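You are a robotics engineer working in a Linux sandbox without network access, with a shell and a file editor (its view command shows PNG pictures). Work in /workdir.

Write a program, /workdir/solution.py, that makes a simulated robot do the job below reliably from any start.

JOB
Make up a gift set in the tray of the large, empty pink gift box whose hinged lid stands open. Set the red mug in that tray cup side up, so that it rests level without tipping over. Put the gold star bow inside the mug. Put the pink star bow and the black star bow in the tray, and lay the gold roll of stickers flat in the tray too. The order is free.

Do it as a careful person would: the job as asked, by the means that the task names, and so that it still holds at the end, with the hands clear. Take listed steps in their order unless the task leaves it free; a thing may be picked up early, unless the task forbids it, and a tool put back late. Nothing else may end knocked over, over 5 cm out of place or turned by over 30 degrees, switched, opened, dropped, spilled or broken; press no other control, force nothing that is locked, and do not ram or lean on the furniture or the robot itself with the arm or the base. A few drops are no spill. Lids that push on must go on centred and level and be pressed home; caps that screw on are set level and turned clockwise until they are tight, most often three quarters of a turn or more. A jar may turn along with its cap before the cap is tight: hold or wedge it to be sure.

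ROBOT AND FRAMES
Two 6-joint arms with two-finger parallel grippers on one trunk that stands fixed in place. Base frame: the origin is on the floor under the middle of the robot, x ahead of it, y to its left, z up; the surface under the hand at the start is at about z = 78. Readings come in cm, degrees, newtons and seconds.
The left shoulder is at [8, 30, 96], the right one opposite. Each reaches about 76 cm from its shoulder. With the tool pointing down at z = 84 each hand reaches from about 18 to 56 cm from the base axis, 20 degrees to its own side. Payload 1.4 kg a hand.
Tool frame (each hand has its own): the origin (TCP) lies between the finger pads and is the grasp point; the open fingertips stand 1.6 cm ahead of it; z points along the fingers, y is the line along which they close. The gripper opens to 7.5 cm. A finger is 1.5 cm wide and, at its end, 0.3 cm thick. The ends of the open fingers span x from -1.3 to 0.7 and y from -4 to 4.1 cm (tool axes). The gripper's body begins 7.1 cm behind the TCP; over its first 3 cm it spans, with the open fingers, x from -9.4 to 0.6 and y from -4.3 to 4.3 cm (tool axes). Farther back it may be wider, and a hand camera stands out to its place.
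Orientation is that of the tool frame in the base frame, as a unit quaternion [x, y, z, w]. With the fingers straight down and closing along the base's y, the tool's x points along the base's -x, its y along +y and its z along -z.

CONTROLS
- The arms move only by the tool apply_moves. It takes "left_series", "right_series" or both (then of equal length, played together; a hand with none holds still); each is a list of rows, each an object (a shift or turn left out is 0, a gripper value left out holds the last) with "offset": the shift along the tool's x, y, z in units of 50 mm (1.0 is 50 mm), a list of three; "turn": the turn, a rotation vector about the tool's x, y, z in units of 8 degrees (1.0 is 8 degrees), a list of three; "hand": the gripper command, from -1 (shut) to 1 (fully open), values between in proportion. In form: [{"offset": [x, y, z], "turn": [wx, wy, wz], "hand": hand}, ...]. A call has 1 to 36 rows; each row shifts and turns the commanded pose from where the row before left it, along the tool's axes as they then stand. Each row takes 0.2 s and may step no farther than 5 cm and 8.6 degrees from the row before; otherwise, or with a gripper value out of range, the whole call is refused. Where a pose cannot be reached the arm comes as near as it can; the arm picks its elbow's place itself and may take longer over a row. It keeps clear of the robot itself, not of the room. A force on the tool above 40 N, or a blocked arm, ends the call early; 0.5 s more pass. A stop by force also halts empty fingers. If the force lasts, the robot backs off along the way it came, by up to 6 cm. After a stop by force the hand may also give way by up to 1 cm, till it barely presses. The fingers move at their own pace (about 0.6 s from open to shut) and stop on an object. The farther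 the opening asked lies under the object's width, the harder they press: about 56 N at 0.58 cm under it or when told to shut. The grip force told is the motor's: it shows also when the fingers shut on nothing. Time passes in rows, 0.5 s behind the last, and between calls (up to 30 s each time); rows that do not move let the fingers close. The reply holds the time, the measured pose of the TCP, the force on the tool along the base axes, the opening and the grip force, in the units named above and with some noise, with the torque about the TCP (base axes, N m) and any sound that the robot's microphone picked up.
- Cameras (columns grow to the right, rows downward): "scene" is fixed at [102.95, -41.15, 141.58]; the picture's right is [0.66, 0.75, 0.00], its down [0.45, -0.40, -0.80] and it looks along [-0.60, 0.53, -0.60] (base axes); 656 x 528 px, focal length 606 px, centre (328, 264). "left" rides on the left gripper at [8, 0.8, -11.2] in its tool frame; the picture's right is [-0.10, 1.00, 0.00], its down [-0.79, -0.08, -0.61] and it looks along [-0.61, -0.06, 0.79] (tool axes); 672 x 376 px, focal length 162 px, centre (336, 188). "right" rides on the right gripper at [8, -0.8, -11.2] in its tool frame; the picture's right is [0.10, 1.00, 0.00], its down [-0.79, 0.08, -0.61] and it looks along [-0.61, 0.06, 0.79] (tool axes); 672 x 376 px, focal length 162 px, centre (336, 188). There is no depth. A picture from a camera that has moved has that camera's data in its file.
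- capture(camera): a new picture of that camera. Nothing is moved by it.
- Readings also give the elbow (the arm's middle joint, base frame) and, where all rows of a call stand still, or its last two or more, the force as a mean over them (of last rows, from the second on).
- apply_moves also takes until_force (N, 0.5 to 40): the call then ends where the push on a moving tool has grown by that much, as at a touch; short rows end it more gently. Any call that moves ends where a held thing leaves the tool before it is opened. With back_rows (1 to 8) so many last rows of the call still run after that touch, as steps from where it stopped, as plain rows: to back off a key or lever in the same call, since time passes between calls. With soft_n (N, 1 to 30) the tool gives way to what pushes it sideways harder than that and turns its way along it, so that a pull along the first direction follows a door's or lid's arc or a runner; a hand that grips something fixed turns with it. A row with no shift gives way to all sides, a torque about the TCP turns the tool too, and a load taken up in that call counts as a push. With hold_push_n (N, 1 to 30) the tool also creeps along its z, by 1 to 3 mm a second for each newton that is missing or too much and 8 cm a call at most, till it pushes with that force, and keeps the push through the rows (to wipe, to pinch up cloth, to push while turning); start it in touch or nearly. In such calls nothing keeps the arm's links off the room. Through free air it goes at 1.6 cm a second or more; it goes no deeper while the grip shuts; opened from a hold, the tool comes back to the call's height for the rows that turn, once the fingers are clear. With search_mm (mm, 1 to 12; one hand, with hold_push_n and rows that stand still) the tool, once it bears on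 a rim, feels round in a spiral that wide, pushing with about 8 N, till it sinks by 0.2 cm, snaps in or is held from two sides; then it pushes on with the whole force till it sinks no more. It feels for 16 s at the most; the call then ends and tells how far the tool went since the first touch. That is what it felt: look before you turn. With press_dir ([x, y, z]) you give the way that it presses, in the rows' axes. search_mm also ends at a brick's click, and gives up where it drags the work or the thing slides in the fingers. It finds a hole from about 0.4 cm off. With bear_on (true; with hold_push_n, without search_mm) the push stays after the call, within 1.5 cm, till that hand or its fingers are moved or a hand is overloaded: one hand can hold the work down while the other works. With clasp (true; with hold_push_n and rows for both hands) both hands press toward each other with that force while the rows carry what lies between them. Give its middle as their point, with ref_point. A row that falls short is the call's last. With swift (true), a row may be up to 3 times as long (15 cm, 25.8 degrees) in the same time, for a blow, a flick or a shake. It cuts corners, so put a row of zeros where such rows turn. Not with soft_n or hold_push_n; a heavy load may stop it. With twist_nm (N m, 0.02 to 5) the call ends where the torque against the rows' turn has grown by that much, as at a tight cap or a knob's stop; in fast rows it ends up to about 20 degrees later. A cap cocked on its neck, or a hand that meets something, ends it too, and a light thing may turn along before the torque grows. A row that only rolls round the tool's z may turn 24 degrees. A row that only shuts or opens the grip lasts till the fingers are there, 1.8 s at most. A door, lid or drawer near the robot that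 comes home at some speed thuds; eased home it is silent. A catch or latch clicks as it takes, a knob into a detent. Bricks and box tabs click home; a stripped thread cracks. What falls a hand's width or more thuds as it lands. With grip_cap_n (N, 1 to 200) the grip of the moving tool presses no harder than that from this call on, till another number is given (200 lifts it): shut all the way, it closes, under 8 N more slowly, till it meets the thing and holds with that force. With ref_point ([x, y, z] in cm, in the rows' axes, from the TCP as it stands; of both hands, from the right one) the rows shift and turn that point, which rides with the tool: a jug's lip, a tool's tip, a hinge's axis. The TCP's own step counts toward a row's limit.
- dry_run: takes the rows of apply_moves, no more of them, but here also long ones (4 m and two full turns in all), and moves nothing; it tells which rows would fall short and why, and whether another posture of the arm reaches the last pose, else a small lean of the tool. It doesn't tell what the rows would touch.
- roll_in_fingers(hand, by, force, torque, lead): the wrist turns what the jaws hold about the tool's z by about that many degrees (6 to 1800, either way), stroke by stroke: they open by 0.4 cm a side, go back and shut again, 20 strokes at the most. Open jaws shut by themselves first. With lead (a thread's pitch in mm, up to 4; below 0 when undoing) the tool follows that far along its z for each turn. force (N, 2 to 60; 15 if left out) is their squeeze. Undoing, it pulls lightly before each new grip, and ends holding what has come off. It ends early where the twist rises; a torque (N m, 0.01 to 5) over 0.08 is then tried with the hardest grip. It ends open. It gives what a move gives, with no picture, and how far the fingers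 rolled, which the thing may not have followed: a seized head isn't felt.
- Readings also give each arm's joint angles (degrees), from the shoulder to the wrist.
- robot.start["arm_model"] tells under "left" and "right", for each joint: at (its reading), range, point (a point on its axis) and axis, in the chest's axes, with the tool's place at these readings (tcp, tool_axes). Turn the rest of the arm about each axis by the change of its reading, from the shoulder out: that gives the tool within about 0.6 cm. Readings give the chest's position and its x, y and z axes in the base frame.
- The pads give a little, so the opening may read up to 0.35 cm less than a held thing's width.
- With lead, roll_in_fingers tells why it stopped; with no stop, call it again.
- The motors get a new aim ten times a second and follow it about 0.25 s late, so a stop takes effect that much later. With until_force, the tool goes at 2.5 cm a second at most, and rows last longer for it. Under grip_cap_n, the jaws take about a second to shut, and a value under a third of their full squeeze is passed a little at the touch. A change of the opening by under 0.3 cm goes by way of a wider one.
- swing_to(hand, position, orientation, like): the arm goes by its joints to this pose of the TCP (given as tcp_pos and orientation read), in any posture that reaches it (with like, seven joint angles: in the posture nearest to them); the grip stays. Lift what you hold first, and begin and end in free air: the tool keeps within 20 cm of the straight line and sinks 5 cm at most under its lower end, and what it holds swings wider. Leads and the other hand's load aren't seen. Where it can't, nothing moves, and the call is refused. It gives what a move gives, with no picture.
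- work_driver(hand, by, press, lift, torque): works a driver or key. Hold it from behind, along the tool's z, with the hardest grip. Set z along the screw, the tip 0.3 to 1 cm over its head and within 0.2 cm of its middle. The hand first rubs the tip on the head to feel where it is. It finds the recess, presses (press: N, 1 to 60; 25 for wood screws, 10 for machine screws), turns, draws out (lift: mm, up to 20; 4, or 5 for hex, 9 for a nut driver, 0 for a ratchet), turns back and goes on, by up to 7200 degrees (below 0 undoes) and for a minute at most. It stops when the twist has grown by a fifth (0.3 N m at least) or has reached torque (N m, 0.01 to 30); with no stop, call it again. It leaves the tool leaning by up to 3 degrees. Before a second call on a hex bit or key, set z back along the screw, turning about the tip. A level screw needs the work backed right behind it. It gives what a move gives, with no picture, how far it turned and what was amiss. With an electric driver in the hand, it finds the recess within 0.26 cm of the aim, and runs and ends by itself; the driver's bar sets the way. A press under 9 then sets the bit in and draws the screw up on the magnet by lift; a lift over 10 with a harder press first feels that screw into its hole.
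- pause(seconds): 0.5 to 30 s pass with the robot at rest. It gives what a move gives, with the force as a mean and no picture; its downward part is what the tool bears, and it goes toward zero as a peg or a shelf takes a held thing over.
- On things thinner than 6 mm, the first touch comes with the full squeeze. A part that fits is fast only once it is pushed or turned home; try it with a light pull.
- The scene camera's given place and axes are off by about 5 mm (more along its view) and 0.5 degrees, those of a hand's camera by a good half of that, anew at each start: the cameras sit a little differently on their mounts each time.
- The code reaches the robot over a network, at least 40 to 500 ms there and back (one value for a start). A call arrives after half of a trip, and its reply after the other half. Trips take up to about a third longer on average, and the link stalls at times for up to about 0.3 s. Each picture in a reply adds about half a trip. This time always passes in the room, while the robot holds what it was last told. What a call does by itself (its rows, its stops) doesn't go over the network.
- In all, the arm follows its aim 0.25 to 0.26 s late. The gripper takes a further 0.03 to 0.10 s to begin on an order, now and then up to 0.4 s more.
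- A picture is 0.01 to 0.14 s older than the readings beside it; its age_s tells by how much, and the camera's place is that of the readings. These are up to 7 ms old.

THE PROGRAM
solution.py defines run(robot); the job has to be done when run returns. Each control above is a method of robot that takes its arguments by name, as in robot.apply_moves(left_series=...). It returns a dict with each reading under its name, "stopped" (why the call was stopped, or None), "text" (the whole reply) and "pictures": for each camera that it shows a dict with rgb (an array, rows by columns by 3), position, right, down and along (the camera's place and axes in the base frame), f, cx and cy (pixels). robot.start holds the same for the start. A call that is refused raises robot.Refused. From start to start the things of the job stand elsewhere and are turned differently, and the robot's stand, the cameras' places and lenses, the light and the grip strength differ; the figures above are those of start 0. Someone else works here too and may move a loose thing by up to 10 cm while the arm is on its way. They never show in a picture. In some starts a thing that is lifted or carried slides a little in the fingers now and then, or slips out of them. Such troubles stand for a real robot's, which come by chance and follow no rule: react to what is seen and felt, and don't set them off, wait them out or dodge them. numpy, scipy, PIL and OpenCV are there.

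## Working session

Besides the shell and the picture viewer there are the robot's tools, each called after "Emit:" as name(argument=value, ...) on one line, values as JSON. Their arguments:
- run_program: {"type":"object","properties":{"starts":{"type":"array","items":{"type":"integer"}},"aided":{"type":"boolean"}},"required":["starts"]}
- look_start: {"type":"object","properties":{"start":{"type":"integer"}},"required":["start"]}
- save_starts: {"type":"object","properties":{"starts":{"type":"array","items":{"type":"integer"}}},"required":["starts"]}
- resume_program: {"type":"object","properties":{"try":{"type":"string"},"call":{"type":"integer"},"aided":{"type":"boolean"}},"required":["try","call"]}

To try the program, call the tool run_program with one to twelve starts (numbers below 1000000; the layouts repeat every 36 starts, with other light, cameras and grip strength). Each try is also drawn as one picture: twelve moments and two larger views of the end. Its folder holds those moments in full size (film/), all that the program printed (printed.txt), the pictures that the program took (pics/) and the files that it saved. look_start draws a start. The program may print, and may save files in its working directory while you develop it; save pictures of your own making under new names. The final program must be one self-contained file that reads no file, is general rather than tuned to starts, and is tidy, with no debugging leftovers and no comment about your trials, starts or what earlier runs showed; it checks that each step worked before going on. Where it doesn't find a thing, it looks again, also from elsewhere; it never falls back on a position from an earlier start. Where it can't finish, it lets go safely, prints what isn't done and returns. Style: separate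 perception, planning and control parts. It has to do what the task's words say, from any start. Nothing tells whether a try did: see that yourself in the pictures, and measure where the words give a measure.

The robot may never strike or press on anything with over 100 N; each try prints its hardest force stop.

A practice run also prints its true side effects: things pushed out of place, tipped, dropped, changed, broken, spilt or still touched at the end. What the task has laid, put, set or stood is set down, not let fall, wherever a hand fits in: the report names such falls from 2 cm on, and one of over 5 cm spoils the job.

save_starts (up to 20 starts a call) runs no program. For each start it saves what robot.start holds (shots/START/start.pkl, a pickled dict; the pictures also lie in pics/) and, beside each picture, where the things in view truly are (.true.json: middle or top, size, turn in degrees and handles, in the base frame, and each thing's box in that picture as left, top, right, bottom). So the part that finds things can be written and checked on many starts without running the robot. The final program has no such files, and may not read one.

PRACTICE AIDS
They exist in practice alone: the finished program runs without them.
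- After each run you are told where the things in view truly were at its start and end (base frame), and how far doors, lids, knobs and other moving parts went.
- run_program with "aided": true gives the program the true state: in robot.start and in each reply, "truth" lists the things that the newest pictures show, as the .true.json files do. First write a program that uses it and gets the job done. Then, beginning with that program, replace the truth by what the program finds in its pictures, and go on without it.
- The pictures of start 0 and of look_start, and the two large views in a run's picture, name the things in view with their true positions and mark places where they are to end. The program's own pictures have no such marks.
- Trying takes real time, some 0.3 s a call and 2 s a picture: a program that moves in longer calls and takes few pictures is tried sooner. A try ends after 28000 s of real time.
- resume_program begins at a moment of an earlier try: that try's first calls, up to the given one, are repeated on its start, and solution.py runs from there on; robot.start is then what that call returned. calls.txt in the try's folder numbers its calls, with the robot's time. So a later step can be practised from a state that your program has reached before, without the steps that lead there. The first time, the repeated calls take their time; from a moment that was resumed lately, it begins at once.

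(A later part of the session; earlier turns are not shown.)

View /workdir/v/a.png

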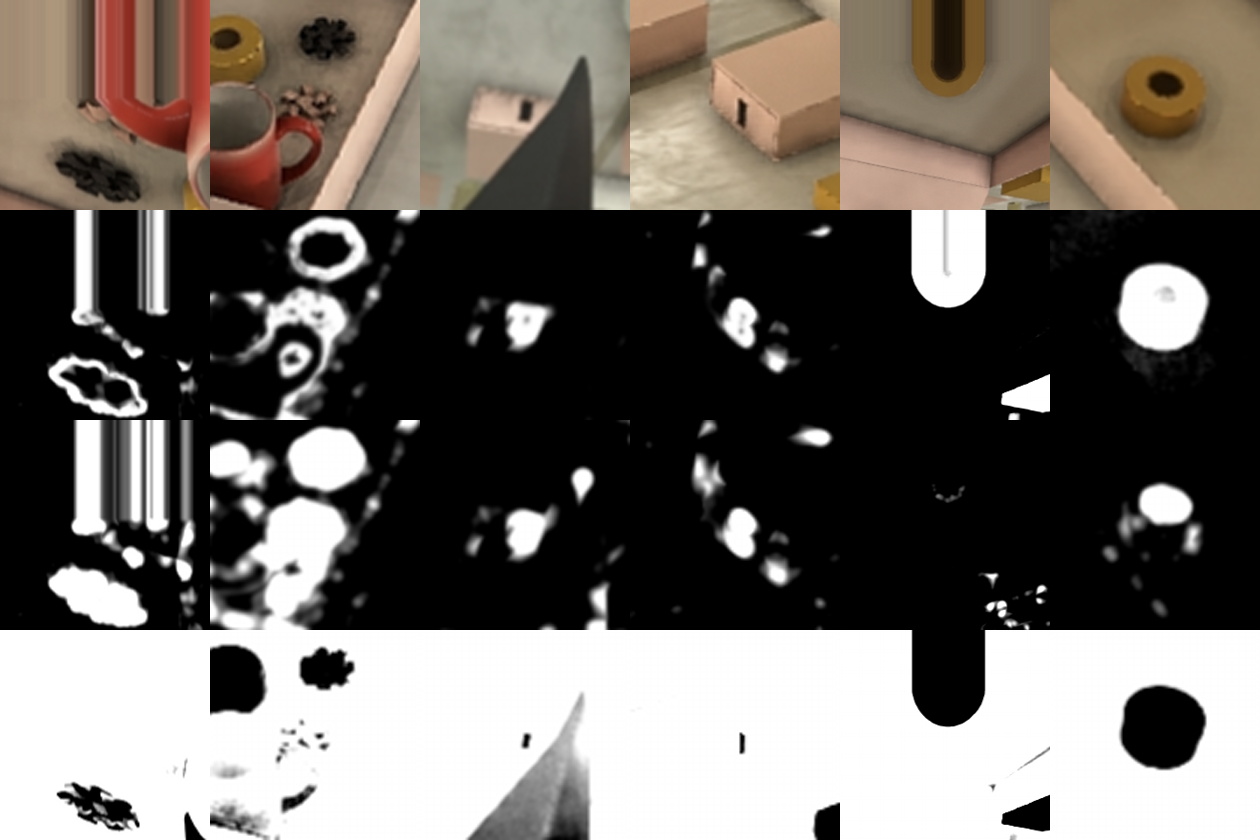

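```bash
cd /workdir && wc -l src/*.py && cat src/p0_head.py src/p1_geom.py src/p2a_perception.py
```

```text
    88 src/dev.py
    46 src/p0_head.py
   230 src/p1_geom.py
   326 src/p2a_perception.py
   240 src/p2b_things.py
   247 src/p2c_world.py
   507 src/p3_planning.py
   170 src/p4_control.py
   310 src/p5_job.py
  2164 total
"""Make up a gift set: mug, sticker roll and two bows into the tray, the gold bow into the mug.

Parts: geometry, perception, planning, control, and the job that ties them together.
Lengths are in cm and angles in degrees, in the base frame unless said otherwise.
"""
from copy import copy
from dataclasses import dataclass, field, replace

import cv2
import numpy as np
from scipy.ndimage import gaussian_filter1d
from scipy.spatial import ConvexHull
from scipy.spatial.transform import Rotation

TABLE_Z = 78.0
UP = np.array([0.0, 0.0, 1.0])
SIDES = ("left", "right")

# The gift box, in its own frame: x from the front wall to the hinge, y across, z up from the table.
BOX_HALF = np.array([12.58, 17.27])
BOX_FOOT, BOX_HEIGHT = 0.15, 7.0
BOX_WALL = 0.27
TRAY_FLOOR, TRAY_LINING = 0.3, 0.5
LID_LEAN, LID_LENGTH, LID_FLAP, LID_OVERHANG = 35.2, 25.4, 3.8, 0.1


@dataclass(frozen=True)
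class Kind:
    """A round thing of the job."""
    radius: float
    height: float


BOX, MUG, ROLL = "pink gift box", "red mug", "gold roll of stickers"
GOLD_BOW, PINK_BOW, BLACK_BOW = "gold star bow", "pink star bow", "black star bow"
BOWS = (GOLD_BOW, PINK_BOW, BLACK_BOW)
KINDS = {
    MUG: Kind(3.9, 9.5),
    ROLL: Kind(3.2, 3.0),
    GOLD_BOW: Kind(2.55, 1.9),
    BLACK_BOW: Kind(2.55, 1.9),
    PINK_BOW: Kind(2.55, 1.9),
}
MUG_WALL = 0.4
# Middle line of the mug's handle: distance from the mug's axis, height over its foot.
HANDLE = np.array([[4.5, 7.9], [5.6, 7.8], [6.6, 7.1], [7.2, 5.8], [7.0, 4.5], [6.3, 3.4], [5.3, 2.7], [4.4, 2.4]])


# ======================================================================================
# Geometry
# ======================================================================================

def turn(axis, degrees):
    """Rotation matrices about base axis 0, 1 or 2, for any array of angles."""
    angle = np.radians(np.asarray(degrees, float))
    i, j = (axis + 1) % 3, (axis + 2) % 3
    matrix = np.zeros(angle.shape + (3, 3))
    matrix[..., axis, axis] = 1.0
    matrix[..., i, i] = matrix[..., j, j] = np.cos(angle)
    matrix[..., j, i] = np.sin(angle)
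    matrix[..., i, j] = -np.sin(angle)
    return matrix


def from_vector(degrees):
    return Rotation.from_rotvec(degrees, degrees=True).as_matrix()


def to_vector(matrix):
    return Rotation.from_matrix(matrix).as_rotvec(degrees=True)


def wrap(degrees):
    return (np.asarray(degrees) + 180.0) % 360.0 - 180.0


def bearing(vector):
    vector = np.asarray(vector)
    return np.degrees(np.arctan2(vector[..., 1], vector[..., 0]))


def heading(degrees):
    """Level unit vectors."""
    angle = np.radians(np.asarray(degrees, float))
    return np.stack([np.cos(angle), np.sin(angle), np.zeros_like(angle)], -1)


def length(vectors):
    return np.linalg.norm(vectors, axis=-1)


def apart(first, second):
    """Distance as seen from above."""
    return length(first[..., :2] - second[..., :2])


def unit(vectors):
    return vectors / np.maximum(length(vectors), 1e-9)[..., None]


def ramp(values, low, high):
    return np.clip((values - low) / (high - low), 0.0, 1.0)


def grid(*axes):
    """All combinations of the given values, one to a row."""
    return np.stack([part.ravel() for part in np.meshgrid(*axes, indexing="ij")], -1).astype(float)


def at_height(xy, z):
    xy = np.asarray(xy, float)[..., :2]
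    return np.concatenate([xy, np.broadcast_to(np.asarray(z, float)[..., None], xy.shape[:-1] + (1,))], -1)


@dataclass
class Pose:
    """A place and the axes that go with it; both may be arrays of several."""
    p: np.ndarray
    R: np.ndarray

    def __getitem__(self, index):
        return Pose(self.p[index], self.R[index])

    def __matmul__(self, other):
        """A pose given in this frame, in the base frame."""
        return Pose(self.p + (self.R @ other.p[..., None])[..., 0], self.R @ other.R)

    def inverse(self):
        return Pose(-self.p @ self.R, self.R.T)

    def shifted(self, shift):
        p = self.p + shift
        return Pose(p, np.broadcast_to(self.R, p.shape + (3,)))

    def outward(self, points):
        """Points given in this frame, in the base frame."""
        points = np.asarray(points, float)
        if points.ndim == 1:
            return self.p + self.R @ points
        return self.p[..., None, :] + points @ np.swapaxes(self.R, -1, -2)

    def inward(self, points):
        """Points given in the base frame, in this (single) frame."""
        return (points - self.p) @ self.R


def box_slabs():
    """The box's walls, lid and flap in its own frame, each as (frame, half sizes)."""
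    (depth, width), thin = BOX_HALF, BOX_WALL / 2
    middle, high = (BOX_HEIGHT + BOX_FOOT) / 2, (BOX_HEIGHT - BOX_FOOT) / 2
    slabs = []
    for sign in (1, -1):
        slabs.append((Pose(np.array([sign * (depth - thin), 0, middle]), np.eye(3)), (thin, width, high)))
        slabs.append((Pose(np.array([0, sign * (width - thin), middle]), np.eye(3)), (depth, thin, high)))
    hinge, width = Pose(np.array([depth + thin, 0, BOX_HEIGHT]), turn(1, LID_LEAN)), width + LID_OVERHANG
    slabs.append((Pose(hinge.outward([0, 0, LID_LENGTH / 2]), hinge.R), (thin, width, LID_LENGTH / 2)))
    slabs.append((Pose(hinge.outward([-LID_FLAP / 2, 0, LID_LENGTH]), hinge.R), (LID_FLAP / 2, width, thin)))
    return [(frame, np.array(half)) for frame, half in slabs]


BOX_SLABS = box_slabs()

# The arms. Joint vectors are (swing, shoulder, elbow, wrist pitch, wrist lean, roll).
SWING_AXIS = {"left": np.array([6.0, 30.0, 0.0]), "right": np.array([6.0, -30.0, 0.0])}
SHOULDER_OUT, SHOULDER_Z = 2.0, 96.0
UPPER_ARM, FOREARM, WRIST_LINK = 26.4, 25.21, 7.38
ELBOW_STRAIGHT = 13.77
LEAST_SPARE = 0.45   # of the arm's length: when it is stretched further, friction reads as a great force
WRIST_IN_TOOL = np.array([-4.4, 0.0, -16.65])
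JOINT_LOW = np.array([-140.0, -88.0, 0.0, -88.0, -88.0, -118.0])
JOINT_HIGH = np.array([140.0, 118.0, 175.0, 88.0, 88.0, 118.0])
FINGERS_DOWN = np.diag([-1.0, 1.0, -1.0])
FULL_OPENING = 7.5


def tool_axes(yaw, tilt, bank=0.0):
    """Fingers down, tipped toward the bearing `yaw` by `tilt`; with no bank they close along a level line."""
    return turn(2, yaw) @ turn(1, -np.asarray(tilt, float)) @ turn(0, bank) @ FINGERS_DOWN


def tool_angles(axes):
    """The yaw, tilt and bank of `tool_axes`."""
    return Rotation.from_matrix(axes @ FINGERS_DOWN).as_euler("ZYX", degrees=True) * [1, -1, 1]


def inverse_kinematics(side, pose):
    """Joint angles for tool poses, and the length of arm to spare (below zero: out of reach)."""
    wrist = pose.outward(WRIST_IN_TOOL) - SWING_AXIS[side]
    swing = bearing(wrist)
    m = turn(2, -swing) @ pose.R @ FINGERS_DOWN
    pitch = np.pi + np.arctan2(m[..., 0, 2], m[..., 2, 2])
    lean = -np.arcsin(np.clip(m[..., 1, 2], -1, 1))
    roll = np.arctan2(m[..., 1, 0], m[..., 1, 1])
    out = length(wrist[..., :2]) - SHOULDER_OUT - WRIST_LINK * np.sin(pitch)
    up = wrist[..., 2] - SHOULDER_Z - WRIST_LINK * np.cos(pitch)
    span = np.hypot(out, up)
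    bend = np.arccos(np.clip((span ** 2 - UPPER_ARM ** 2 - FOREARM ** 2) / (2 * UPPER_ARM * FOREARM), -1, 1))
    shoulder = np.arctan2(out, up) - np.arctan2(FOREARM * np.sin(bend), UPPER_ARM + FOREARM * np.cos(bend))
    elbow = bend + np.radians(ELBOW_STRAIGHT)
    angles = [np.radians(swing), shoulder, elbow, pitch - shoulder - elbow, lean, roll]
    return np.degrees(np.stack(angles, -1)), UPPER_ARM + FOREARM - span


def arm_points(side, joints):
    """Shoulder, elbow, wrist pitch joint and wrist middle."""
    ahead = heading(joints[..., 0])
    points = [SWING_AXIS[side] + SHOULDER_OUT * ahead + SHOULDER_Z * UP]
    slants = np.cumsum(joints[..., 1:4], -1) - [0.0, ELBOW_STRAIGHT, 0.0]
    for k, link in enumerate((UPPER_ARM, FOREARM, WRIST_LINK)):
        slant = np.radians(slants[..., k, None])
        points.append(points[-1] + link * (np.sin(slant) * ahead + np.cos(slant) * UP))
    return np.stack(points, -2)


def wrist_axes(joints):
    pitch = joints[..., 1:4].sum(-1) - 180.0
    return turn(2, joints[..., 0]) @ turn(1, pitch) @ turn(0, joints[..., 4]) @ turn(2, joints[..., 5]) @ FINGERS_DOWN


# A finger's cross-sections in the tool frame: z, the least and the greatest x, thickness.
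FINGER = np.array([[1.6, -0.9, 0.6, 0.3], [-0.5, -3.0, 0.7, 0.7], [-2.3, -4.6, 0.7, 1.3],
                   [-4.1, -6.6, 0.7, 1.95], [-5.3, -10.0, 0.7, 2.3], [-6.8, -10.0, 0.7, 2.3]])
GRIPPER_BODY = np.array([[-10.4, -5.0, -9.0], [0.8, 5.0, -6.2]])
CAMERA_IN_TOOL = np.array([8.6, 0.0, -11.9])
GRIP_POINT = np.array([-0.3, 0.0, 0.6])


def finger_corners(opening, sign):
    """The four corners of each cross-section of one finger, in the tool frame."""
    return np.array([[[x, sign * (opening / 2 + y), z] for x in (low, high) for y in (0, thick)]
                     for z, low, high, thick in FINGER])


def chain(first, last, radius, spacing):
    """Spheres (x, y, z, radius) along a line."""
    count = int(np.ceil(length(np.subtract(last, first)) / spacing)) + 1
    return np.column_stack([np.linspace(first, last, count), np.full(count, radius)])


def gripper_spheres(opening):
    """Spheres that stand for the fingers, the gripper's body, the wrist and the hand camera."""
    spheres = []
    for z in (1.3, 0.4, -0.6, -1.8, -3.2, -4.7, -6.2):
        low, high, thick = (np.interp(-z, -FINGER[:, 0], FINGER[:, k]) for k in (1, 2, 3))
        radius = max(0.3, thick / 2)
        for sign in (1, -1):
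            y = sign * (opening / 2 + thick - radius)
            spheres.append(chain((high - radius, y, z), (low + radius, y, z), radius, 4.5))
    spheres += [chain((x, -3.0, -8.0), (x, 3.0, -8.0), 1.6, 3.0) for x in (-0.8, -8.8)]
    spheres.append([[-4.4, 0, -12, 3.6], [-4.4, 0, -17, 3.6], [-10, 0, -17.5, 5.0]])
    spheres.append(chain((0, 0, -11.8), CAMERA_IN_TOOL - (2, 0, 0), 0.9, 1.7))
    spheres += [[[*(CAMERA_IN_TOOL + (0, y, 0)), 1.6]] for y in (-0.8, 0.8)]
    return np.vstack(spheres)


# The robot's own beam, and its shoulders and mast as posts (place, radius, top).
BEAM = (Pose(np.array([5.6, 0.0, 83.0]), np.eye(3)), np.array([10.8, 43.0, 3.3]))
POSTS = [(SWING_AXIS["left"], 5.5, 104.0), (SWING_AXIS["right"], 5.5, 104.0), (np.zeros(3), 5.0, 170.0)]


def slab_distance(points, frame, half):
    return length(np.maximum(np.abs(frame.inward(points)) - half, 0.0))


def post_distance(points, foot, radius, top):
    beside = np.maximum(apart(points, foot) - radius, 0.0)
    return np.hypot(beside, np.maximum(points[..., 2] - top, 0.0))


def slab_depth(origin, rays, frame, half):
    """How many ray lengths away each ray meets a slab (infinite if it does not)."""
    start, way = frame.inward(origin), rays @ frame.R
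    way = np.where(np.abs(way) < 1e-9, 1e-9, way)
    low, high = (-half - start) / way, (half - start) / way
    enter, leave = np.minimum(low, high).max(-1), np.maximum(low, high).min(-1)
    return np.where((enter < leave) & (enter > 0), enter, np.inf)


# ======================================================================================
# Perception
# ======================================================================================

WORK_AREA = (np.arange(10.0, 95.0), np.arange(-80.0, 75.0))
FAR = 500.0
CUBE = grid((-1, 1), (-1, 1), (-1, 1))
BALL = np.vstack([CUBE / np.sqrt(3), np.eye(3), -np.eye(3)]) * 1.1


def blur(image, sigma):
    return cv2.GaussianBlur(image, (0, 0), sigma)


def corner_strength(image):
    """The slope in the direction where there is least of it: high in crumpled ribbon, low along edges."""
    across, down = cv2.Sobel(image, -1, 1, 0) / 8, cv2.Sobel(image, -1, 0, 1) / 8
    a, b, c = (blur(product, 2.0) for product in (across * across, across * down, down * down))
    return np.sqrt(np.maximum((a + c) / 2 - np.hypot((a - c) / 2, b), 0.0))


def camera_pose(picture):
    axes = np.column_stack([picture["right"], picture["down"], picture["along"]])
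    return Pose(np.array(picture["position"], float), Rotation.from_matrix(axes).as_matrix())


class View:
    """A picture, balanced on the table's colour, and the camera that took it."""

    def __init__(self, picture):
        self.eye = camera_pose(picture)
        self.focal = float(picture["f"])
        self.middle = np.array([picture["cx"], picture["cy"]], float) - 0.5
        rgb = blur(np.asarray(picture["rgb"], np.float32), 0.6) + 4.0
        self.size = np.array(rgb.shape[1::-1])
        self.blocked = np.zeros(rgb.shape[:2], np.float32)     # by the robot's hands and arms
        self.screen = np.full(rgb.shape[:2], FAR, np.float32)  # level distance to the first known body
        self.height_doubt = 0.8                                # how far off the camera's height may be
        self.reach = 48.0                                      # within which a hand's camera places things well

        red, green, blue = np.moveaxis(np.float32(rgb / self._table_colour(rgb)), -1, 0)
        self.light = green
        self.redness, self.yellowness = np.log(red / green), np.log(green / blue)
        self.ruffled = ramp(corner_strength(np.log(green)), 0.02, 0.05)
        lit = ramp(red, 0.12, 0.2)
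        scarlet = ramp(self.redness - 0.5 * np.abs(self.yellowness), 0.22, 0.4) * lit
        golden = ramp(self.yellowness, 0.12, 0.28) * ramp(self.redness - self.yellowness, 0.1, -0.03) * lit
        rose = ramp(self.redness, 0.04, 0.11) * ramp(self.redness - self.yellowness, 0.0, 0.04) * (1 - scarlet) * lit
        dim = ramp(blur(red, 2.0), 0.45, 0.3)
        self.ground = ramp(red, 0.3, 0.42) * ramp(self.yellowness, 0.4, 0.25)
        # How much each pixel looks like a part of each thing.
        self.member = {
            MUG: scarlet * ramp(self.yellowness, -0.02, 0.05),
            ROLL: golden,
            GOLD_BOW: blur(golden, 0.8) * self.ruffled,
            PINK_BOW: blur(rose, 0.8) * (1 - dim) * self.ruffled,
            BLACK_BOW: ramp(np.maximum(red, green), 0.6, 0.4) * ramp(blur(red, 2.5), 0.6, 0.45)
            * (1 - blur(np.maximum(golden, scarlet), 1.5)) * self.ruffled,
        }
        vivid = cv2.dilate(np.maximum(ramp(self.redness, 0.4, 0.6), ramp(self.yellowness, 0.25, 0.5)), np.ones((3, 3)))
        self.rosy = np.clip(self.redness, -0.05, 0.3) * ramp(red, 0.3, 0.45) * (1 - vivid)
        # Maps that are linear in the colour, so that a step in them lies on the true edge.
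        shade = blur(red, 3.0) + 0.1
        burnt = ramp(rgb[..., 0], 244.0, 256.0)   # in a bright picture the box loses its colour
        pink = np.clip(red - green - 0.5 * np.maximum(green - blue - 0.15, 0), -0.05, 0.35)
        self.tone = {
            MUG: (red - 1.4 * green) / shade,
            ROLL: (green - 1.3 * blue) / shade,
            BOX: (np.maximum(pink, 0.22 * burnt - 0.05)
                  * (1 - cv2.dilate(ramp(self.redness, 0.45, 0.65) * lit, np.ones((5, 5))))),
        }

    def _table_colour(self, rgb):
        pixels, seen = self.project(at_height(grid(*WORK_AREA), TABLE_Z))
        colours = rgb[tuple(np.rint(pixels[seen]).astype(int).T[::-1])] if seen.sum() > 50 else rgb.reshape(-1, 3)
        cast = np.log(colours[:, 0] / colours[:, 1])
        plain = colours.max(1) < 1.3 * colours.min(1)
        plain &= colours[:, 1] > 0.55 * np.percentile(colours[:, 1], 90)
        if plain.sum() < 20:
            return np.median(colours, 0)
        return np.median(colours[plain & (cast <= np.percentile(cast[plain], 50))], 0)

    def project(self, points):
        """Pixels of points, and whether they lie in the picture."""
        local = self.eye.inward(points)
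        pixels = self.middle + self.focal * local[..., :2] / np.maximum(local[..., 2:], 0.5)
        return pixels, (local[..., 2] > 1.0) & self.holds(pixels)

    def holds(self, pixels):
        return ((pixels >= 1) & (pixels <= self.size - 2)).all(-1)

    def rays(self, pixels):
        return at_height((pixels - self.middle) / self.focal, 1.0) @ self.eye.R.T

    @staticmethod
    def sample(image, pixels):
        flat = np.asarray(pixels, np.float32).reshape(-1, 2)
        padded = np.resize(flat, (len(flat) // 1024 + 1, 1024, 2))
        values = cv2.remap(image, padded, None, cv2.INTER_LINEAR, borderMode=cv2.BORDER_REPLICATE)
        return values.ravel()[:len(flat)].reshape(np.shape(pixels)[:-1])

    def clear(self, pixels):
        return self.holds(pixels) & (self.sample(self.blocked, pixels) < 0.2)

    def paint(self, mask, corners, grow=0):
        """Marks the picture of a convex body in a mask."""
        if self.eye.inward(corners)[:, 2].min() > 0.7:
            hull = cv2.convexHull(np.rint(self.project(corners)[0]).astype(np.int32))
            cv2.fillConvexPoly(mask, hull, 1.0)
            if grow:
                cv2.polylines(mask, [hull], True, 1.0, 2 * grow)

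    def block_gripper(self, tool, opening, grow):
        for sign in (1, -1):
            corners = finger_corners(opening, sign)
            for k in range(len(corners) - 1):
                self.paint(self.blocked, tool.outward(corners[k:k + 2].reshape(-1, 3)), grow)
        self.paint(self.blocked, tool.outward(grid(*GRIPPER_BODY.T)), grow)
        self.paint(self.blocked, tool.outward(grid((-7.3, -1.5), (-2.9, 2.9), (-15, -9))), grow)

    def screen_slabs(self, slabs):
        rays = self.rays(grid(*(np.arange(0.5, size, 2) for size in self.size[::-1]))[:, ::-1])
        depth = np.minimum(np.min([slab_depth(self.eye.p, rays, frame, half) for frame, half in slabs], 0), FAR)
        distance = np.where(self.eye.p[2] + depth * rays[:, 2] > TABLE_Z, depth * length(rays[:, :2]), FAR)
        distance = cv2.resize(np.float32(distance).reshape(self.size[::-1] // 2), tuple(self.size),
                              interpolation=cv2.INTER_NEAREST)
        self.screen = np.minimum(self.screen, cv2.erode(distance, np.ones((5, 5))))

    def screen_body(self, corners):
        mask = np.zeros_like(self.screen)
        self.paint(mask, corners, 2)
        self.screen = np.minimum(self.screen, np.where(mask > 0, np.float32(apart(corners, self.eye.p).min()), FAR))

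    def toward(self, point):
        """This view, with all that stands in front of the point blocked."""
        view = copy(self)
        view.blocked = np.maximum(self.blocked, self.screen < apart(point, self.eye.p))
        return view

    def block_arm(self, side, tool, opening):
        self.block_gripper(tool, opening, 6)
        shoulder, elbow, pitch, wrist = arm_points(side, inverse_kinematics(side, tool)[0])
        hand = gripper_spheres(opening)
        spheres = np.vstack([chain(shoulder, elbow, 5.0, 3), chain(elbow, pitch, 5.0, 3), chain(pitch, wrist, 7.0, 3),
                             np.column_stack([tool.outward(hand[:, :3]), hand[:, 3] + 0.1 * length(hand[:, :3])])])
        for sphere in spheres:
            self.paint(self.blocked, sphere[:3] + sphere[3] * BALL)


# ---- Fitting outlines ----------------------------------------------------------------

@dataclass
class Fit:
    """A rigid motion that lays a model on its picture."""
    pivot: np.ndarray
    motion: np.ndarray          # rotation vector about the pivot, then shift
    share: float = 0.0          # of the outline that met an edge
    count: int = 0
    spread: np.ndarray = None   # standard deviation of each part of the motion

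    def transform(self):
        rotation = from_vector(self.motion[:3])
        return Pose(self.pivot + self.motion[3:] - rotation @ self.pivot, rotation)

    def apply(self, points):
        return moved(points, self.pivot, self.motion)

    def place(self, pose):
        return self.transform() @ pose


def moved(points, pivot, motion):
    return Pose(pivot + motion[..., 3:], from_vector(motion[..., :3])).outward(points - pivot)


def search_outline(view, tone, points, normals, pivot, sigma, step):
    """The motion, of about the size `sigma`, that puts the outline on steps in `tone`."""
    random = np.random.default_rng(0)
    kept = np.zeros((1, 6))
    keep = np.unique(np.linspace(0, len(points) - 1, 120).astype(int))
    points, normals = points[keep], normals[keep]
    for scatter, reach in ((1.0, 7.0), (0.4, 5.0), (0.2, 3.0), (0.08, 2.0)):
        soft = blur(tone, reach / 3)
        motions = kept[random.integers(len(kept), size=1200)] + scatter * sigma * random.normal(size=(1200, 6))
        motions = np.vstack([kept, motions])
        pixels, seen = view.project(moved(points, pivot, motions))
        rise = view.sample(soft, pixels - reach * normals) - view.sample(soft, pixels + reach * normals)
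        score = (np.clip(rise / step, -0.5, 1.0) * (seen & view.clear(pixels))).mean(1)
        score -= 0.004 * ((motions / sigma) ** 2).sum(1)
        kept = motions[np.argsort(-score)[:12]]
    return kept[0]


def find_edges(view, tone, pixels, normals, reach, step):
    """For each outline pixel, how far along its normal the tone falls, and whether it does."""
    offsets = np.arange(-reach - 2, reach + 2.1, 0.5)
    line = pixels[:, None] + offsets[:, None] * normals[:, None]
    profile = view.sample(tone, line)
    fall = -gaussian_filter1d(profile, 1.6, axis=1, order=1, mode="nearest")
    best = 4 + np.argmax((fall * (1 - 0.4 * (offsets / reach) ** 2))[:, 4:-4], 1)
    rows = np.arange(len(pixels))
    before, peak, after = (fall[rows, best + k] for k in (-1, 0, 1))
    shift = np.clip(0.5 * (before - after) / np.minimum(before - 2 * peak + after, -1e-9), -1, 1)
    height = profile[rows, best - 4] - profile[rows, best + 4]
    free = view.clear(line[rows, best - 3]) & view.clear(line[rows, best + 3])
    return offsets[best] + 0.5 * shift, free & (height > 0.4 * step)


def fit_outline(view, tone, outline, pivot, sigma, step, search=True):
    """Lays a model's outline on the edges in `tone`, which is higher inside by about `step`.

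    `outline(motion)` gives points of the unmoved model that bound the moved model's picture,
    and the outward normals there in the picture. `sigma` tells how large the motion may be.
    """
    sigma = np.asarray(sigma, float)
    fit = Fit(np.asarray(pivot, float), np.zeros(6), spread=sigma)
    for reach in ((0, 5, 3, 2.5) if search else (5, 3, 2.5)):
        points, normals = outline(fit.motion)
        pixels, seen = view.project(fit.apply(points))
        seen &= view.clear(pixels)
        if seen.sum() < 10:
            return Fit(fit.pivot, np.zeros(6), spread=sigma)
        points, normals, pixels = points[seen], normals[seen], pixels[seen]
        if reach == 0:
            fit.motion = search_outline(view, tone, points, normals, fit.pivot, sigma, step)
            continue
        offsets, found = find_edges(view, tone, pixels, normals, reach, step)
        goal = (pixels * normals).sum(1) + offsets
        noise = max(1.0, np.sqrt(found.sum() / 40))
        for tolerance in (reach, reach / 2, 1.0, 0.8):
            probes = fit.motion + np.vstack([np.zeros(6), 0.01 * np.eye(6)])
            across = (view.project(moved(points, fit.pivot, probes))[0] * normals).sum(-1)
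            slope, miss = (across[1:] - across[0]).T / 0.01, goal - across[0]
            weight = found / (1 + (miss / tolerance) ** 2) ** 2 / (0.5 * noise) ** 2
            normal = slope.T @ (weight[:, None] * slope) + np.diag(sigma ** -2.0)
            fit.motion = fit.motion + np.linalg.solve(normal, slope.T @ (weight * miss) - fit.motion / sigma ** 2)
        met = found & (np.abs(miss) < 1.3)
        fit.share, fit.count = met.mean(), int(met.sum())
        fit.spread = np.sqrt(np.diag(np.linalg.inv(normal)))
    return fit


def edge_normals(view, points, tangents):
    """Pixels of points on edges, and unit normals to those edges in the picture."""
    pixels = view.project(points)[0]
    along = view.project(points + 0.05 * tangents)[0] - pixels
    return pixels, along[:, ::-1] * [1, -1] / np.maximum(length(along), 1e-9)[:, None]


# ---- The box -------------------------------------------------------------------------

def slab_edges():
    points, tangents = [], []
    for frame, half in BOX_SLABS:
        for axis in range(3):
            if half[axis] > 1:
                ticks = [(-h, h) for h in half]
                ticks[axis] = np.arange(-half[axis] + 0.5, half[axis], 0.8)
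                edge = frame.outward(grid(*ticks))
                points.append(edge)
                tangents.append(np.broadcast_to(frame.R[:, axis], edge.shape))
    return np.vstack(points), np.vstack(tangents)


BOX_EDGES, BOX_TANGENTS = slab_edges()


def box_depth(box, origin, rays):
    """How many ray lengths away each ray meets the box's walls or lid (infinite if it does not)."""
    return np.min([slab_depth(origin, rays, box @ frame, half) for frame, half in BOX_SLABS], 0)


def fit_box(view, box, pivot, sigma):
    """Lays the pink walls and lid on the picture."""
    edges = BOX_EDGES.copy()
    within = (np.abs(edges[:, :2]) < BOX_HALF - BOX_WALL / 2).all(1)
    edges[within, 2] = np.maximum(edges[within, 2], TRAY_LINING)
    edges = box.outward(edges)

    def outline(motion):
        there = Pose(moved(box.p, pivot, motion), from_vector(motion[:3]) @ box.R)
        pixels, normals = edge_normals(view, there.outward(BOX_EDGES), BOX_TANGENTS @ there.R.T)
        probes = pixels + np.array([-2.5, -0.05, 0.05, 2.5])[:, None, None] * normals
        covered = np.isfinite(box_depth(there, view.eye.p, view.rays(probes))).T
        forward, backward = (covered == [1, 1, 0, 0]).all(1), (covered == [0, 0, 1, 1]).all(1)
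        keep = forward | backward
        return edges[keep], np.where(forward[:, None], normals, -normals)[keep]

    return fit_outline(view, view.tone[BOX], outline, pivot, sigma, 0.08)


def settle_box(view, box):
    """The box's pose after fitting it on the table, and the fit."""
    fit = fit_box(view, box, box.p, (0.4, 0.4, 2.0, 1.5, 1.5, 0.5))
    middle = fit.apply(box.p)
    middle = view.eye.p + (middle - view.eye.p) * (view.eye.p[2] - TABLE_Z) / (view.eye.p[2] - middle[2])
    return Pose(middle, turn(2, bearing(box.R[:, 0]) + fit.motion[2])), fit


def find_box(view):
    """Looks all over the table for the open tray's four walls."""
    xs, ys = (np.arange(axis[0], axis[-1] + 20, 0.5) for axis in WORK_AREA)
    spots = grid(xs, ys).reshape(len(xs), len(ys), 2)
    evidence = np.zeros(spots.shape[:2], np.float32)
    for wall_z, beyond_z in ((BOX_HEIGHT - 1.5, BOX_HEIGHT + 1.5), (1.5, -1.5)):
        wall, seen = view.project(at_height(spots, TABLE_Z + wall_z))
        beyond = view.project(at_height(spots, TABLE_Z + beyond_z))[0]
        rise = view.sample(view.rosy, wall) - view.sample(view.rosy, beyond)
        evidence += np.clip(rise / 0.08, -1, 1) * (seen & view.clear(wall) & view.clear(beyond))
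    peaks = []
    for yaw in np.arange(0.0, 180.0, 3.0):
        stencil = np.zeros((95, 95), np.float32)
        corners = at_height(BOX_HALF * np.array([[1, 1], [1, -1], [-1, -1], [-1, 1]]), 0) @ turn(2, yaw).T
        cv2.polylines(stencil, [np.rint(47 + 2 * corners[:, 1::-1]).astype(np.int32)], True, 1.0)
        score = cv2.filter2D(evidence, -1, stencil / stencil.sum(), borderType=cv2.BORDER_CONSTANT)
        peaks.append((score.max(), yaw, spots.reshape(-1, 2)[score.argmax()]))
    best, best_merit = None, 0.0
    for _, yaw, spot in sorted(peaks, key=lambda peak: -peak[0])[:2]:
        for flip in (0.0, 180.0):
            box, fit = settle_box(view, Pose(at_height(spot, TABLE_Z), turn(2, yaw + flip)))
            merit = fit.share + 0.1 * box.R[:, 0] @ heading(bearing(box.p))   # the lid is likelier on the far side
            if fit.share > 0.45 and fit.count > 60 and merit > best_merit:
                best, best_merit = box, merit
    return best
```

```bash
cd /workdir && cat src/p2b_things.py
```

```text
# ---- The robot's hands ---------------------------------------------------------------

# The edges that bound a finger as its camera sees it (y from the pad): ends, points to use, way outward.
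FINGER_OUTLINE = [((0.7, 0.22, 1.2), (0.7, 0.67, -1.1), 7, (0, 1, 0)),
                  ((0.7, 0.78, -1.6), (0.7, 2.15, -4.8), 9, (0, 1, 0)),
                  ((-1.5, 0.17, 1.0), (-4.5, 0.36, -2.2), 10, (0, -1, 0)),
                  ((0.52, 0.12, 1.54), (0.52, 0.18, 1.54), 2, (1, 0, 1))]


@dataclass
class Calibration:
    """How one hand and its camera truly lie, compared with what the motors read."""
    side: str
    mount: Pose = None                                              # the camera in the tool frame
    twist: np.ndarray = field(default_factory=lambda: np.zeros(3))  # of the wrist's pitch, lean and roll
    shift: np.ndarray = field(default_factory=lambda: np.zeros(3))
    known: bool = False

    def _error(self, pose):
        joints = inverse_kinematics(self.side, pose)[0]
        return wrist_axes(joints + np.r_[0, 0, 0, self.twist]) @ np.swapaxes(wrist_axes(joints), -1, -2)

    def true(self, read):
        return Pose(read.p + self.shift, self._error(read) @ read.R)

    def read(self, true):
        return Pose(true.p - self.shift, np.swapaxes(self._error(true), -1, -2) @ true.R)

    def learn(self, read, true):
        joints = inverse_kinematics(self.side, read)[0]
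        wrist = Rotation.from_matrix(turn(2, -joints[0]) @ true.R @ FINGERS_DOWN).as_euler("YXZ", degrees=True)
        self.twist = wrap(wrist - [joints[1:4].sum() - 180.0, joints[4], joints[5]])
        self.shift = true.p - read.p
        self.known = True


def fit_mount(view, tool, opening):
    """The hand camera's pose in the tool frame, from where it sees the fingers (None if it cannot tell)."""
    points, tangents, outward = [], [], []
    for first, last, count, way in FINGER_OUTLINE:
        for mirror in (np.array([1, 1, 1]), np.array([1, -1, 1])):
            points.append((np.linspace(first, last, count) + (0, opening / 2, 0)) * mirror)
            tangents += [unit(np.subtract(last, first)) * mirror] * count
            outward += [way * mirror] * count
    points = tool.outward(np.vstack(points))
    pixels, normals = edge_normals(view, points, np.array(tangents) @ tool.R.T)
    beyond = view.project(points + 0.1 * np.array(outward) @ tool.R.T)[0] - pixels
    normals *= np.sign((normals * beyond).sum(1))[:, None]
    darkness = np.clip(-np.log(view.light), 0.0, 1.3)
    fit = fit_outline(view, darkness, lambda motion: (points, normals), view.eye.p, np.full(6, 0.3), 0.6)
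    return fit.place(tool).inverse() @ view.eye if fit.share > 0.72 else None


def calibrate(view, box, calibration, read):
    """Corrects the hand's pose by where its camera sees the box; tells whether that could be done."""
    tool = calibration.true(read)
    sigma = (1.0, 1.0, 1.0, 0.5, 0.5, 0.4) if calibration.known else (3.0, 3.0, 3.0, 1.0, 1.0, 0.6)
    fit = fit_box(view, box, tool.p, sigma)
    if fit.share < 0.65 or fit.count < 70:
        return False
    calibration.learn(read, fit.transform().inverse() @ tool)
    view.eye, view.height_doubt = calibration.true(read) @ calibration.mount, 0.25
    return True


# ---- Round things --------------------------------------------------------------------

RIM = heading(np.arange(0.0, 360.0, 5.0))
SIGHT_ANGLES = np.radians(np.arange(0.0, 360.0, 20.0))
RIBBON_SIZE = {GOLD_BOW: 0.955, PINK_BOW: 0.975, BLACK_BOW: 1.0}   # of a bow's patch of colour against its outline


def body_points(name):
    """Points on a thing's surface, in its own frame (from the middle of its foot), ring by ring."""
    kind = KINDS[name]
    heights = np.linspace(0.4, kind.height, 19) if name == MUG else np.linspace(0.0, kind.height, 7)
    return np.vstack([at_height(kind.radius * RIM, z) for z in heights])


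def handle_points(bearings):
    """Points along the mug's handle, for handles that point to these bearings."""
    return heading(bearings)[..., None, :] * HANDLE[:, :1] + HANDLE[:, 1:] * UP


def silhouettes(view, name, feet):
    """Pixels of the middles of things that stand on `feet`, and the ways from there to their outlines."""
    kind = KINDS[name]
    middles = feet + UP * kind.height / 2
    sight = unit(middles - view.eye.p)
    across = unit(np.cross(sight, UP))
    normals = (np.cos(SIGHT_ANGLES)[:, None] * np.cross(across, sight)[:, None]
               + np.sin(SIGHT_ANGLES)[:, None] * across[:, None])
    half = np.array([kind.radius, kind.radius, kind.height / 2])
    if name in BOWS:
        outline = half * unit(normals * half)
    else:
        outline = half * at_height(unit(normals[..., :2]), 2 * ramp(normals[..., 2], -0.2, 0.2) - 1)
    pixels = view.project(middles)[0][:, None]
    return pixels, view.project(middles[:, None] + outline)[0] - pixels


def likeness(view, name, feet):
    """How much the picture looks like the thing standing on each of `feet`, and how much of it would show."""
    kind = KINDS[name]

    def mean_over(image, pixels):
        seen = view.clear(pixels) & (view.sample(view.screen, pixels) > apart(feet, view.eye.p)[:, None])
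        return (view.sample(image, pixels) * seen).sum(1) / np.maximum(seen.sum(1), 1), seen.mean(1)

    def top(radius):
        return view.project(feet[:, None] + at_height(radius * RIM[::6], kind.height))[0]

    middles, ways = silhouettes(view, name, feet)
    inside = middles + np.hstack([0.4 * ways[:, ::2], 0.75 * ways])
    if name == MUG:
        wall = grid(np.arange(-60, 61, 20), (1.5, 3.0, 4.5, 6.0))
        facing = heading(bearing(view.eye.p - feet)[:, None] + wall[:, 0])
        inside = view.project(feet[:, None] + at_height(kind.radius * facing, wall[:, 1]))[0]
    outside = middles + np.hstack([1.35 * ways, 1.7 * ways])
    within, shown = mean_over(view.member[name], inside)
    around = np.sort(view.sample(view.member[name], outside), 1)
    score = within - 2.0 * around[:, :-6 if name == MUG else -3].mean(1)
    if name == MUG:
        steepness = (view.eye.p[2] - feet[:, 2] - kind.height) / apart(feet, view.eye.p)
        score -= mean_over(view.member[MUG], top(2.6))[0] * ramp(steepness, 0.1, 0.3)
    elif name == ROLL:
        hole = mean_over(view.light, top(0.5))[0] / np.maximum(mean_over(view.light, top(2.3))[0], 0.01)
        score *= 0.5 + 0.5 * ramp(hole, 0.85, 0.65)
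    ground, framed = mean_over(view.ground, outside)
    if name in BOWS:
        score *= ramp(ground, 0.35, 0.6)
    shown = np.minimum(shown, 1.5 * framed) * (length(ways).min(1) > 2.5)
    return score * ramp(shown, 0.25, 0.6), shown


def fit_bow(view, name, foot, height_doubt):
    """The place near `foot` where a bow's outline best parts its colour from the ground, and how well it does.

    Where the camera's height is in doubt, the bow's size in the picture has a say in how far away it is.
    """
    member, half = view.member[name] - 0.5, UP * KINDS[name].height / 2
    if name == BLACK_BOW and height_doubt:   # its shadow is dark too, but less so against the ground round it
        middles, ways = silhouettes(view, name, foot[None])
        around = np.percentile(view.sample(view.light, middles + np.hstack([1.4 * ways, 1.7 * ways])), 65)
        member = np.minimum(member, ramp(view.light / around, 0.6, 0.35) - 0.5)
    rings = RIBBON_SIZE[name] * np.linspace(0.7, 1.3, 6)
    sight = foot + half - view.eye.p
    drop = sight[2]
    for reach, stretch in ((1.3, 0.2), (0.5, 0.1)):
        across = unit(np.cross(sight, UP))
        steps = np.linspace(-reach, reach, 9)
        trials = grid(steps, steps, np.linspace(-stretch, stretch, 7) if height_doubt else [0.0])
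        sights = (sight + trials[:, :2] @ [across, unit(np.cross(across, sight))]) * np.exp(trials[:, 2:])
        middles, ways = silhouettes(view, name, view.eye.p + sights - half)
        pixels = middles + np.hstack([ring * ways for ring in rings])
        signs = np.repeat([1, 1, 1, -1, -1, -1], ways.shape[1])
        score = (view.sample(member, pixels) * view.clear(pixels) * signs).mean(1)
        weight = np.exp((score - score.max()) / 0.012)
        sight = weight @ sights / weight.sum()
    trust = height_doubt ** 2 / (height_doubt ** 2 + (0.035 * drop) ** 2)
    return view.eye.p + sight * (trust + (1 - trust) * drop / sight[2]) - half, score.max()


def hull_outline(view, points, keep):
    """Those of a convex body's points that bound its picture, and the outward normals there."""
    pixels = view.project(points)[0]
    corners = pixels[cv2.convexHull(pixels.astype(np.float32), returnPoints=False)[:, 0]]
    normals = unit(np.roll(corners, -1, 0) - corners)[:, ::-1] * [1, -1]
    inside = (corners * normals).sum(1) - pixels @ normals.T
    bounding = (inside.min(1) < 0.15) & keep
    return bounding, normals[inside.argmin(1)][bounding]


def fit_cylinder(view, name, pose, sigma):
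    """The place of the mug's or the roll's foot at which its outline lies on the picture; or None.

    Where the colour runs on beyond the outline, as into the mug's handle, that part counts as hidden.
    Unless most of the outline shows, it must be met from two opposite sides.
    """
    own = body_points(name)
    points = pose.outward(own)
    coloured = own[:, 2] < KINDS[name].height - (1.4 if name == MUG else -1.0)

    def outline(motion):
        bounding, normals = hull_outline(view, moved(points, pose.p, motion), coloured)
        return points[bounding], normals

    fit = fit_outline(view, view.tone[name], outline, pose.p, sigma, 0.5)
    if fit.count < 10:
        return None
    bounding, normals = outline(fit.motion)
    pixels = view.project(fit.apply(bounding))[0]
    offsets, found = find_edges(view, view.tone[name], pixels, normals, 2.5, 0.5)
    met = found & (np.abs(offsets) < 1.3)
    shown = met | (view.clear(pixels) & (view.sample(view.member[name], pixels + 1.5 * normals) < 0.5))
    opposed = ((normals[met] @ normals[met].T < -0.7).sum(1) >= 3).sum() >= 6
    if met.sum() > (0.55 if opposed else 0.85) * shown.sum() and (opposed or shown.mean() > 0.6):
        return fit.apply(pose.p)
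    return None


def held_pose(view, name, tool, held):
    """Where a held thing now sits in the tool frame; it is masked in the view afterwards.

    The mug can slide and swing between the pads, which shows best at its foot.
    """
    foot = fit_cylinder(view, name, tool @ held, (5.0, 5.0, 0.01, 0.8, 0.8, 0.6)) if name == MUG else None
    if foot is not None:
        foot = np.where([True, False, True], tool.inward(foot), held.p)
        if length(foot - held.p) > 0.7:
            swing = bearing((foot - GRIP_POINT)[::-2]) - bearing((held.p - GRIP_POINT)[::-2])
            held = Pose(foot, turn(1, swing) @ held.R)
    view.paint(view.blocked, (tool @ held).outward(body_points(name)), 6)
    return held


def handle_evidence(view, mug):
    """For each direction of RIM in the mug's own frame, how much the picture speaks for a handle there."""
    body = np.zeros_like(view.blocked)
    view.paint(body, mug.outward(body_points(MUG)), 2)
    pixels = view.project(mug.outward(handle_points(bearing(RIM)).reshape(-1, 3)))[0].reshape(len(RIM), -1, 2)
    red = view.sample(cv2.dilate(view.member[MUG], np.ones((2, 2))), pixels)
    return ((2 * red - 1) * view.clear(pixels) * (view.sample(body, pixels) < 0.1)).sum(1)


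def gold_in_mug(view, mug):
    """Whether gold ribbon lies on the mug's dark floor (None if the picture cannot tell)."""
    points = mug.outward(np.vstack([at_height(radius * RIM[::3], 2.2) for radius in (0.8, 1.5, 2.2)]))
    sight = view.eye.p - points
    mouth = points + sight * (KINDS[MUG].height - 2.2) / np.maximum(sight[:, 2:], 0.1)
    pixels = view.project(points)[0]
    shown = (apart(mouth, mug.p) < KINDS[MUG].radius - 1.0) & view.clear(pixels)
    if shown.mean() < 0.25:
        return None
    gold = view.sample(ramp(view.yellowness, 0.25, 0.45) * view.ruffled, pixels[shown]).mean()
    if gold < 0.05 and np.median(view.sample(view.light, pixels[shown])) < 0.35:
        return False
    return True if gold > 0.3 else None
```

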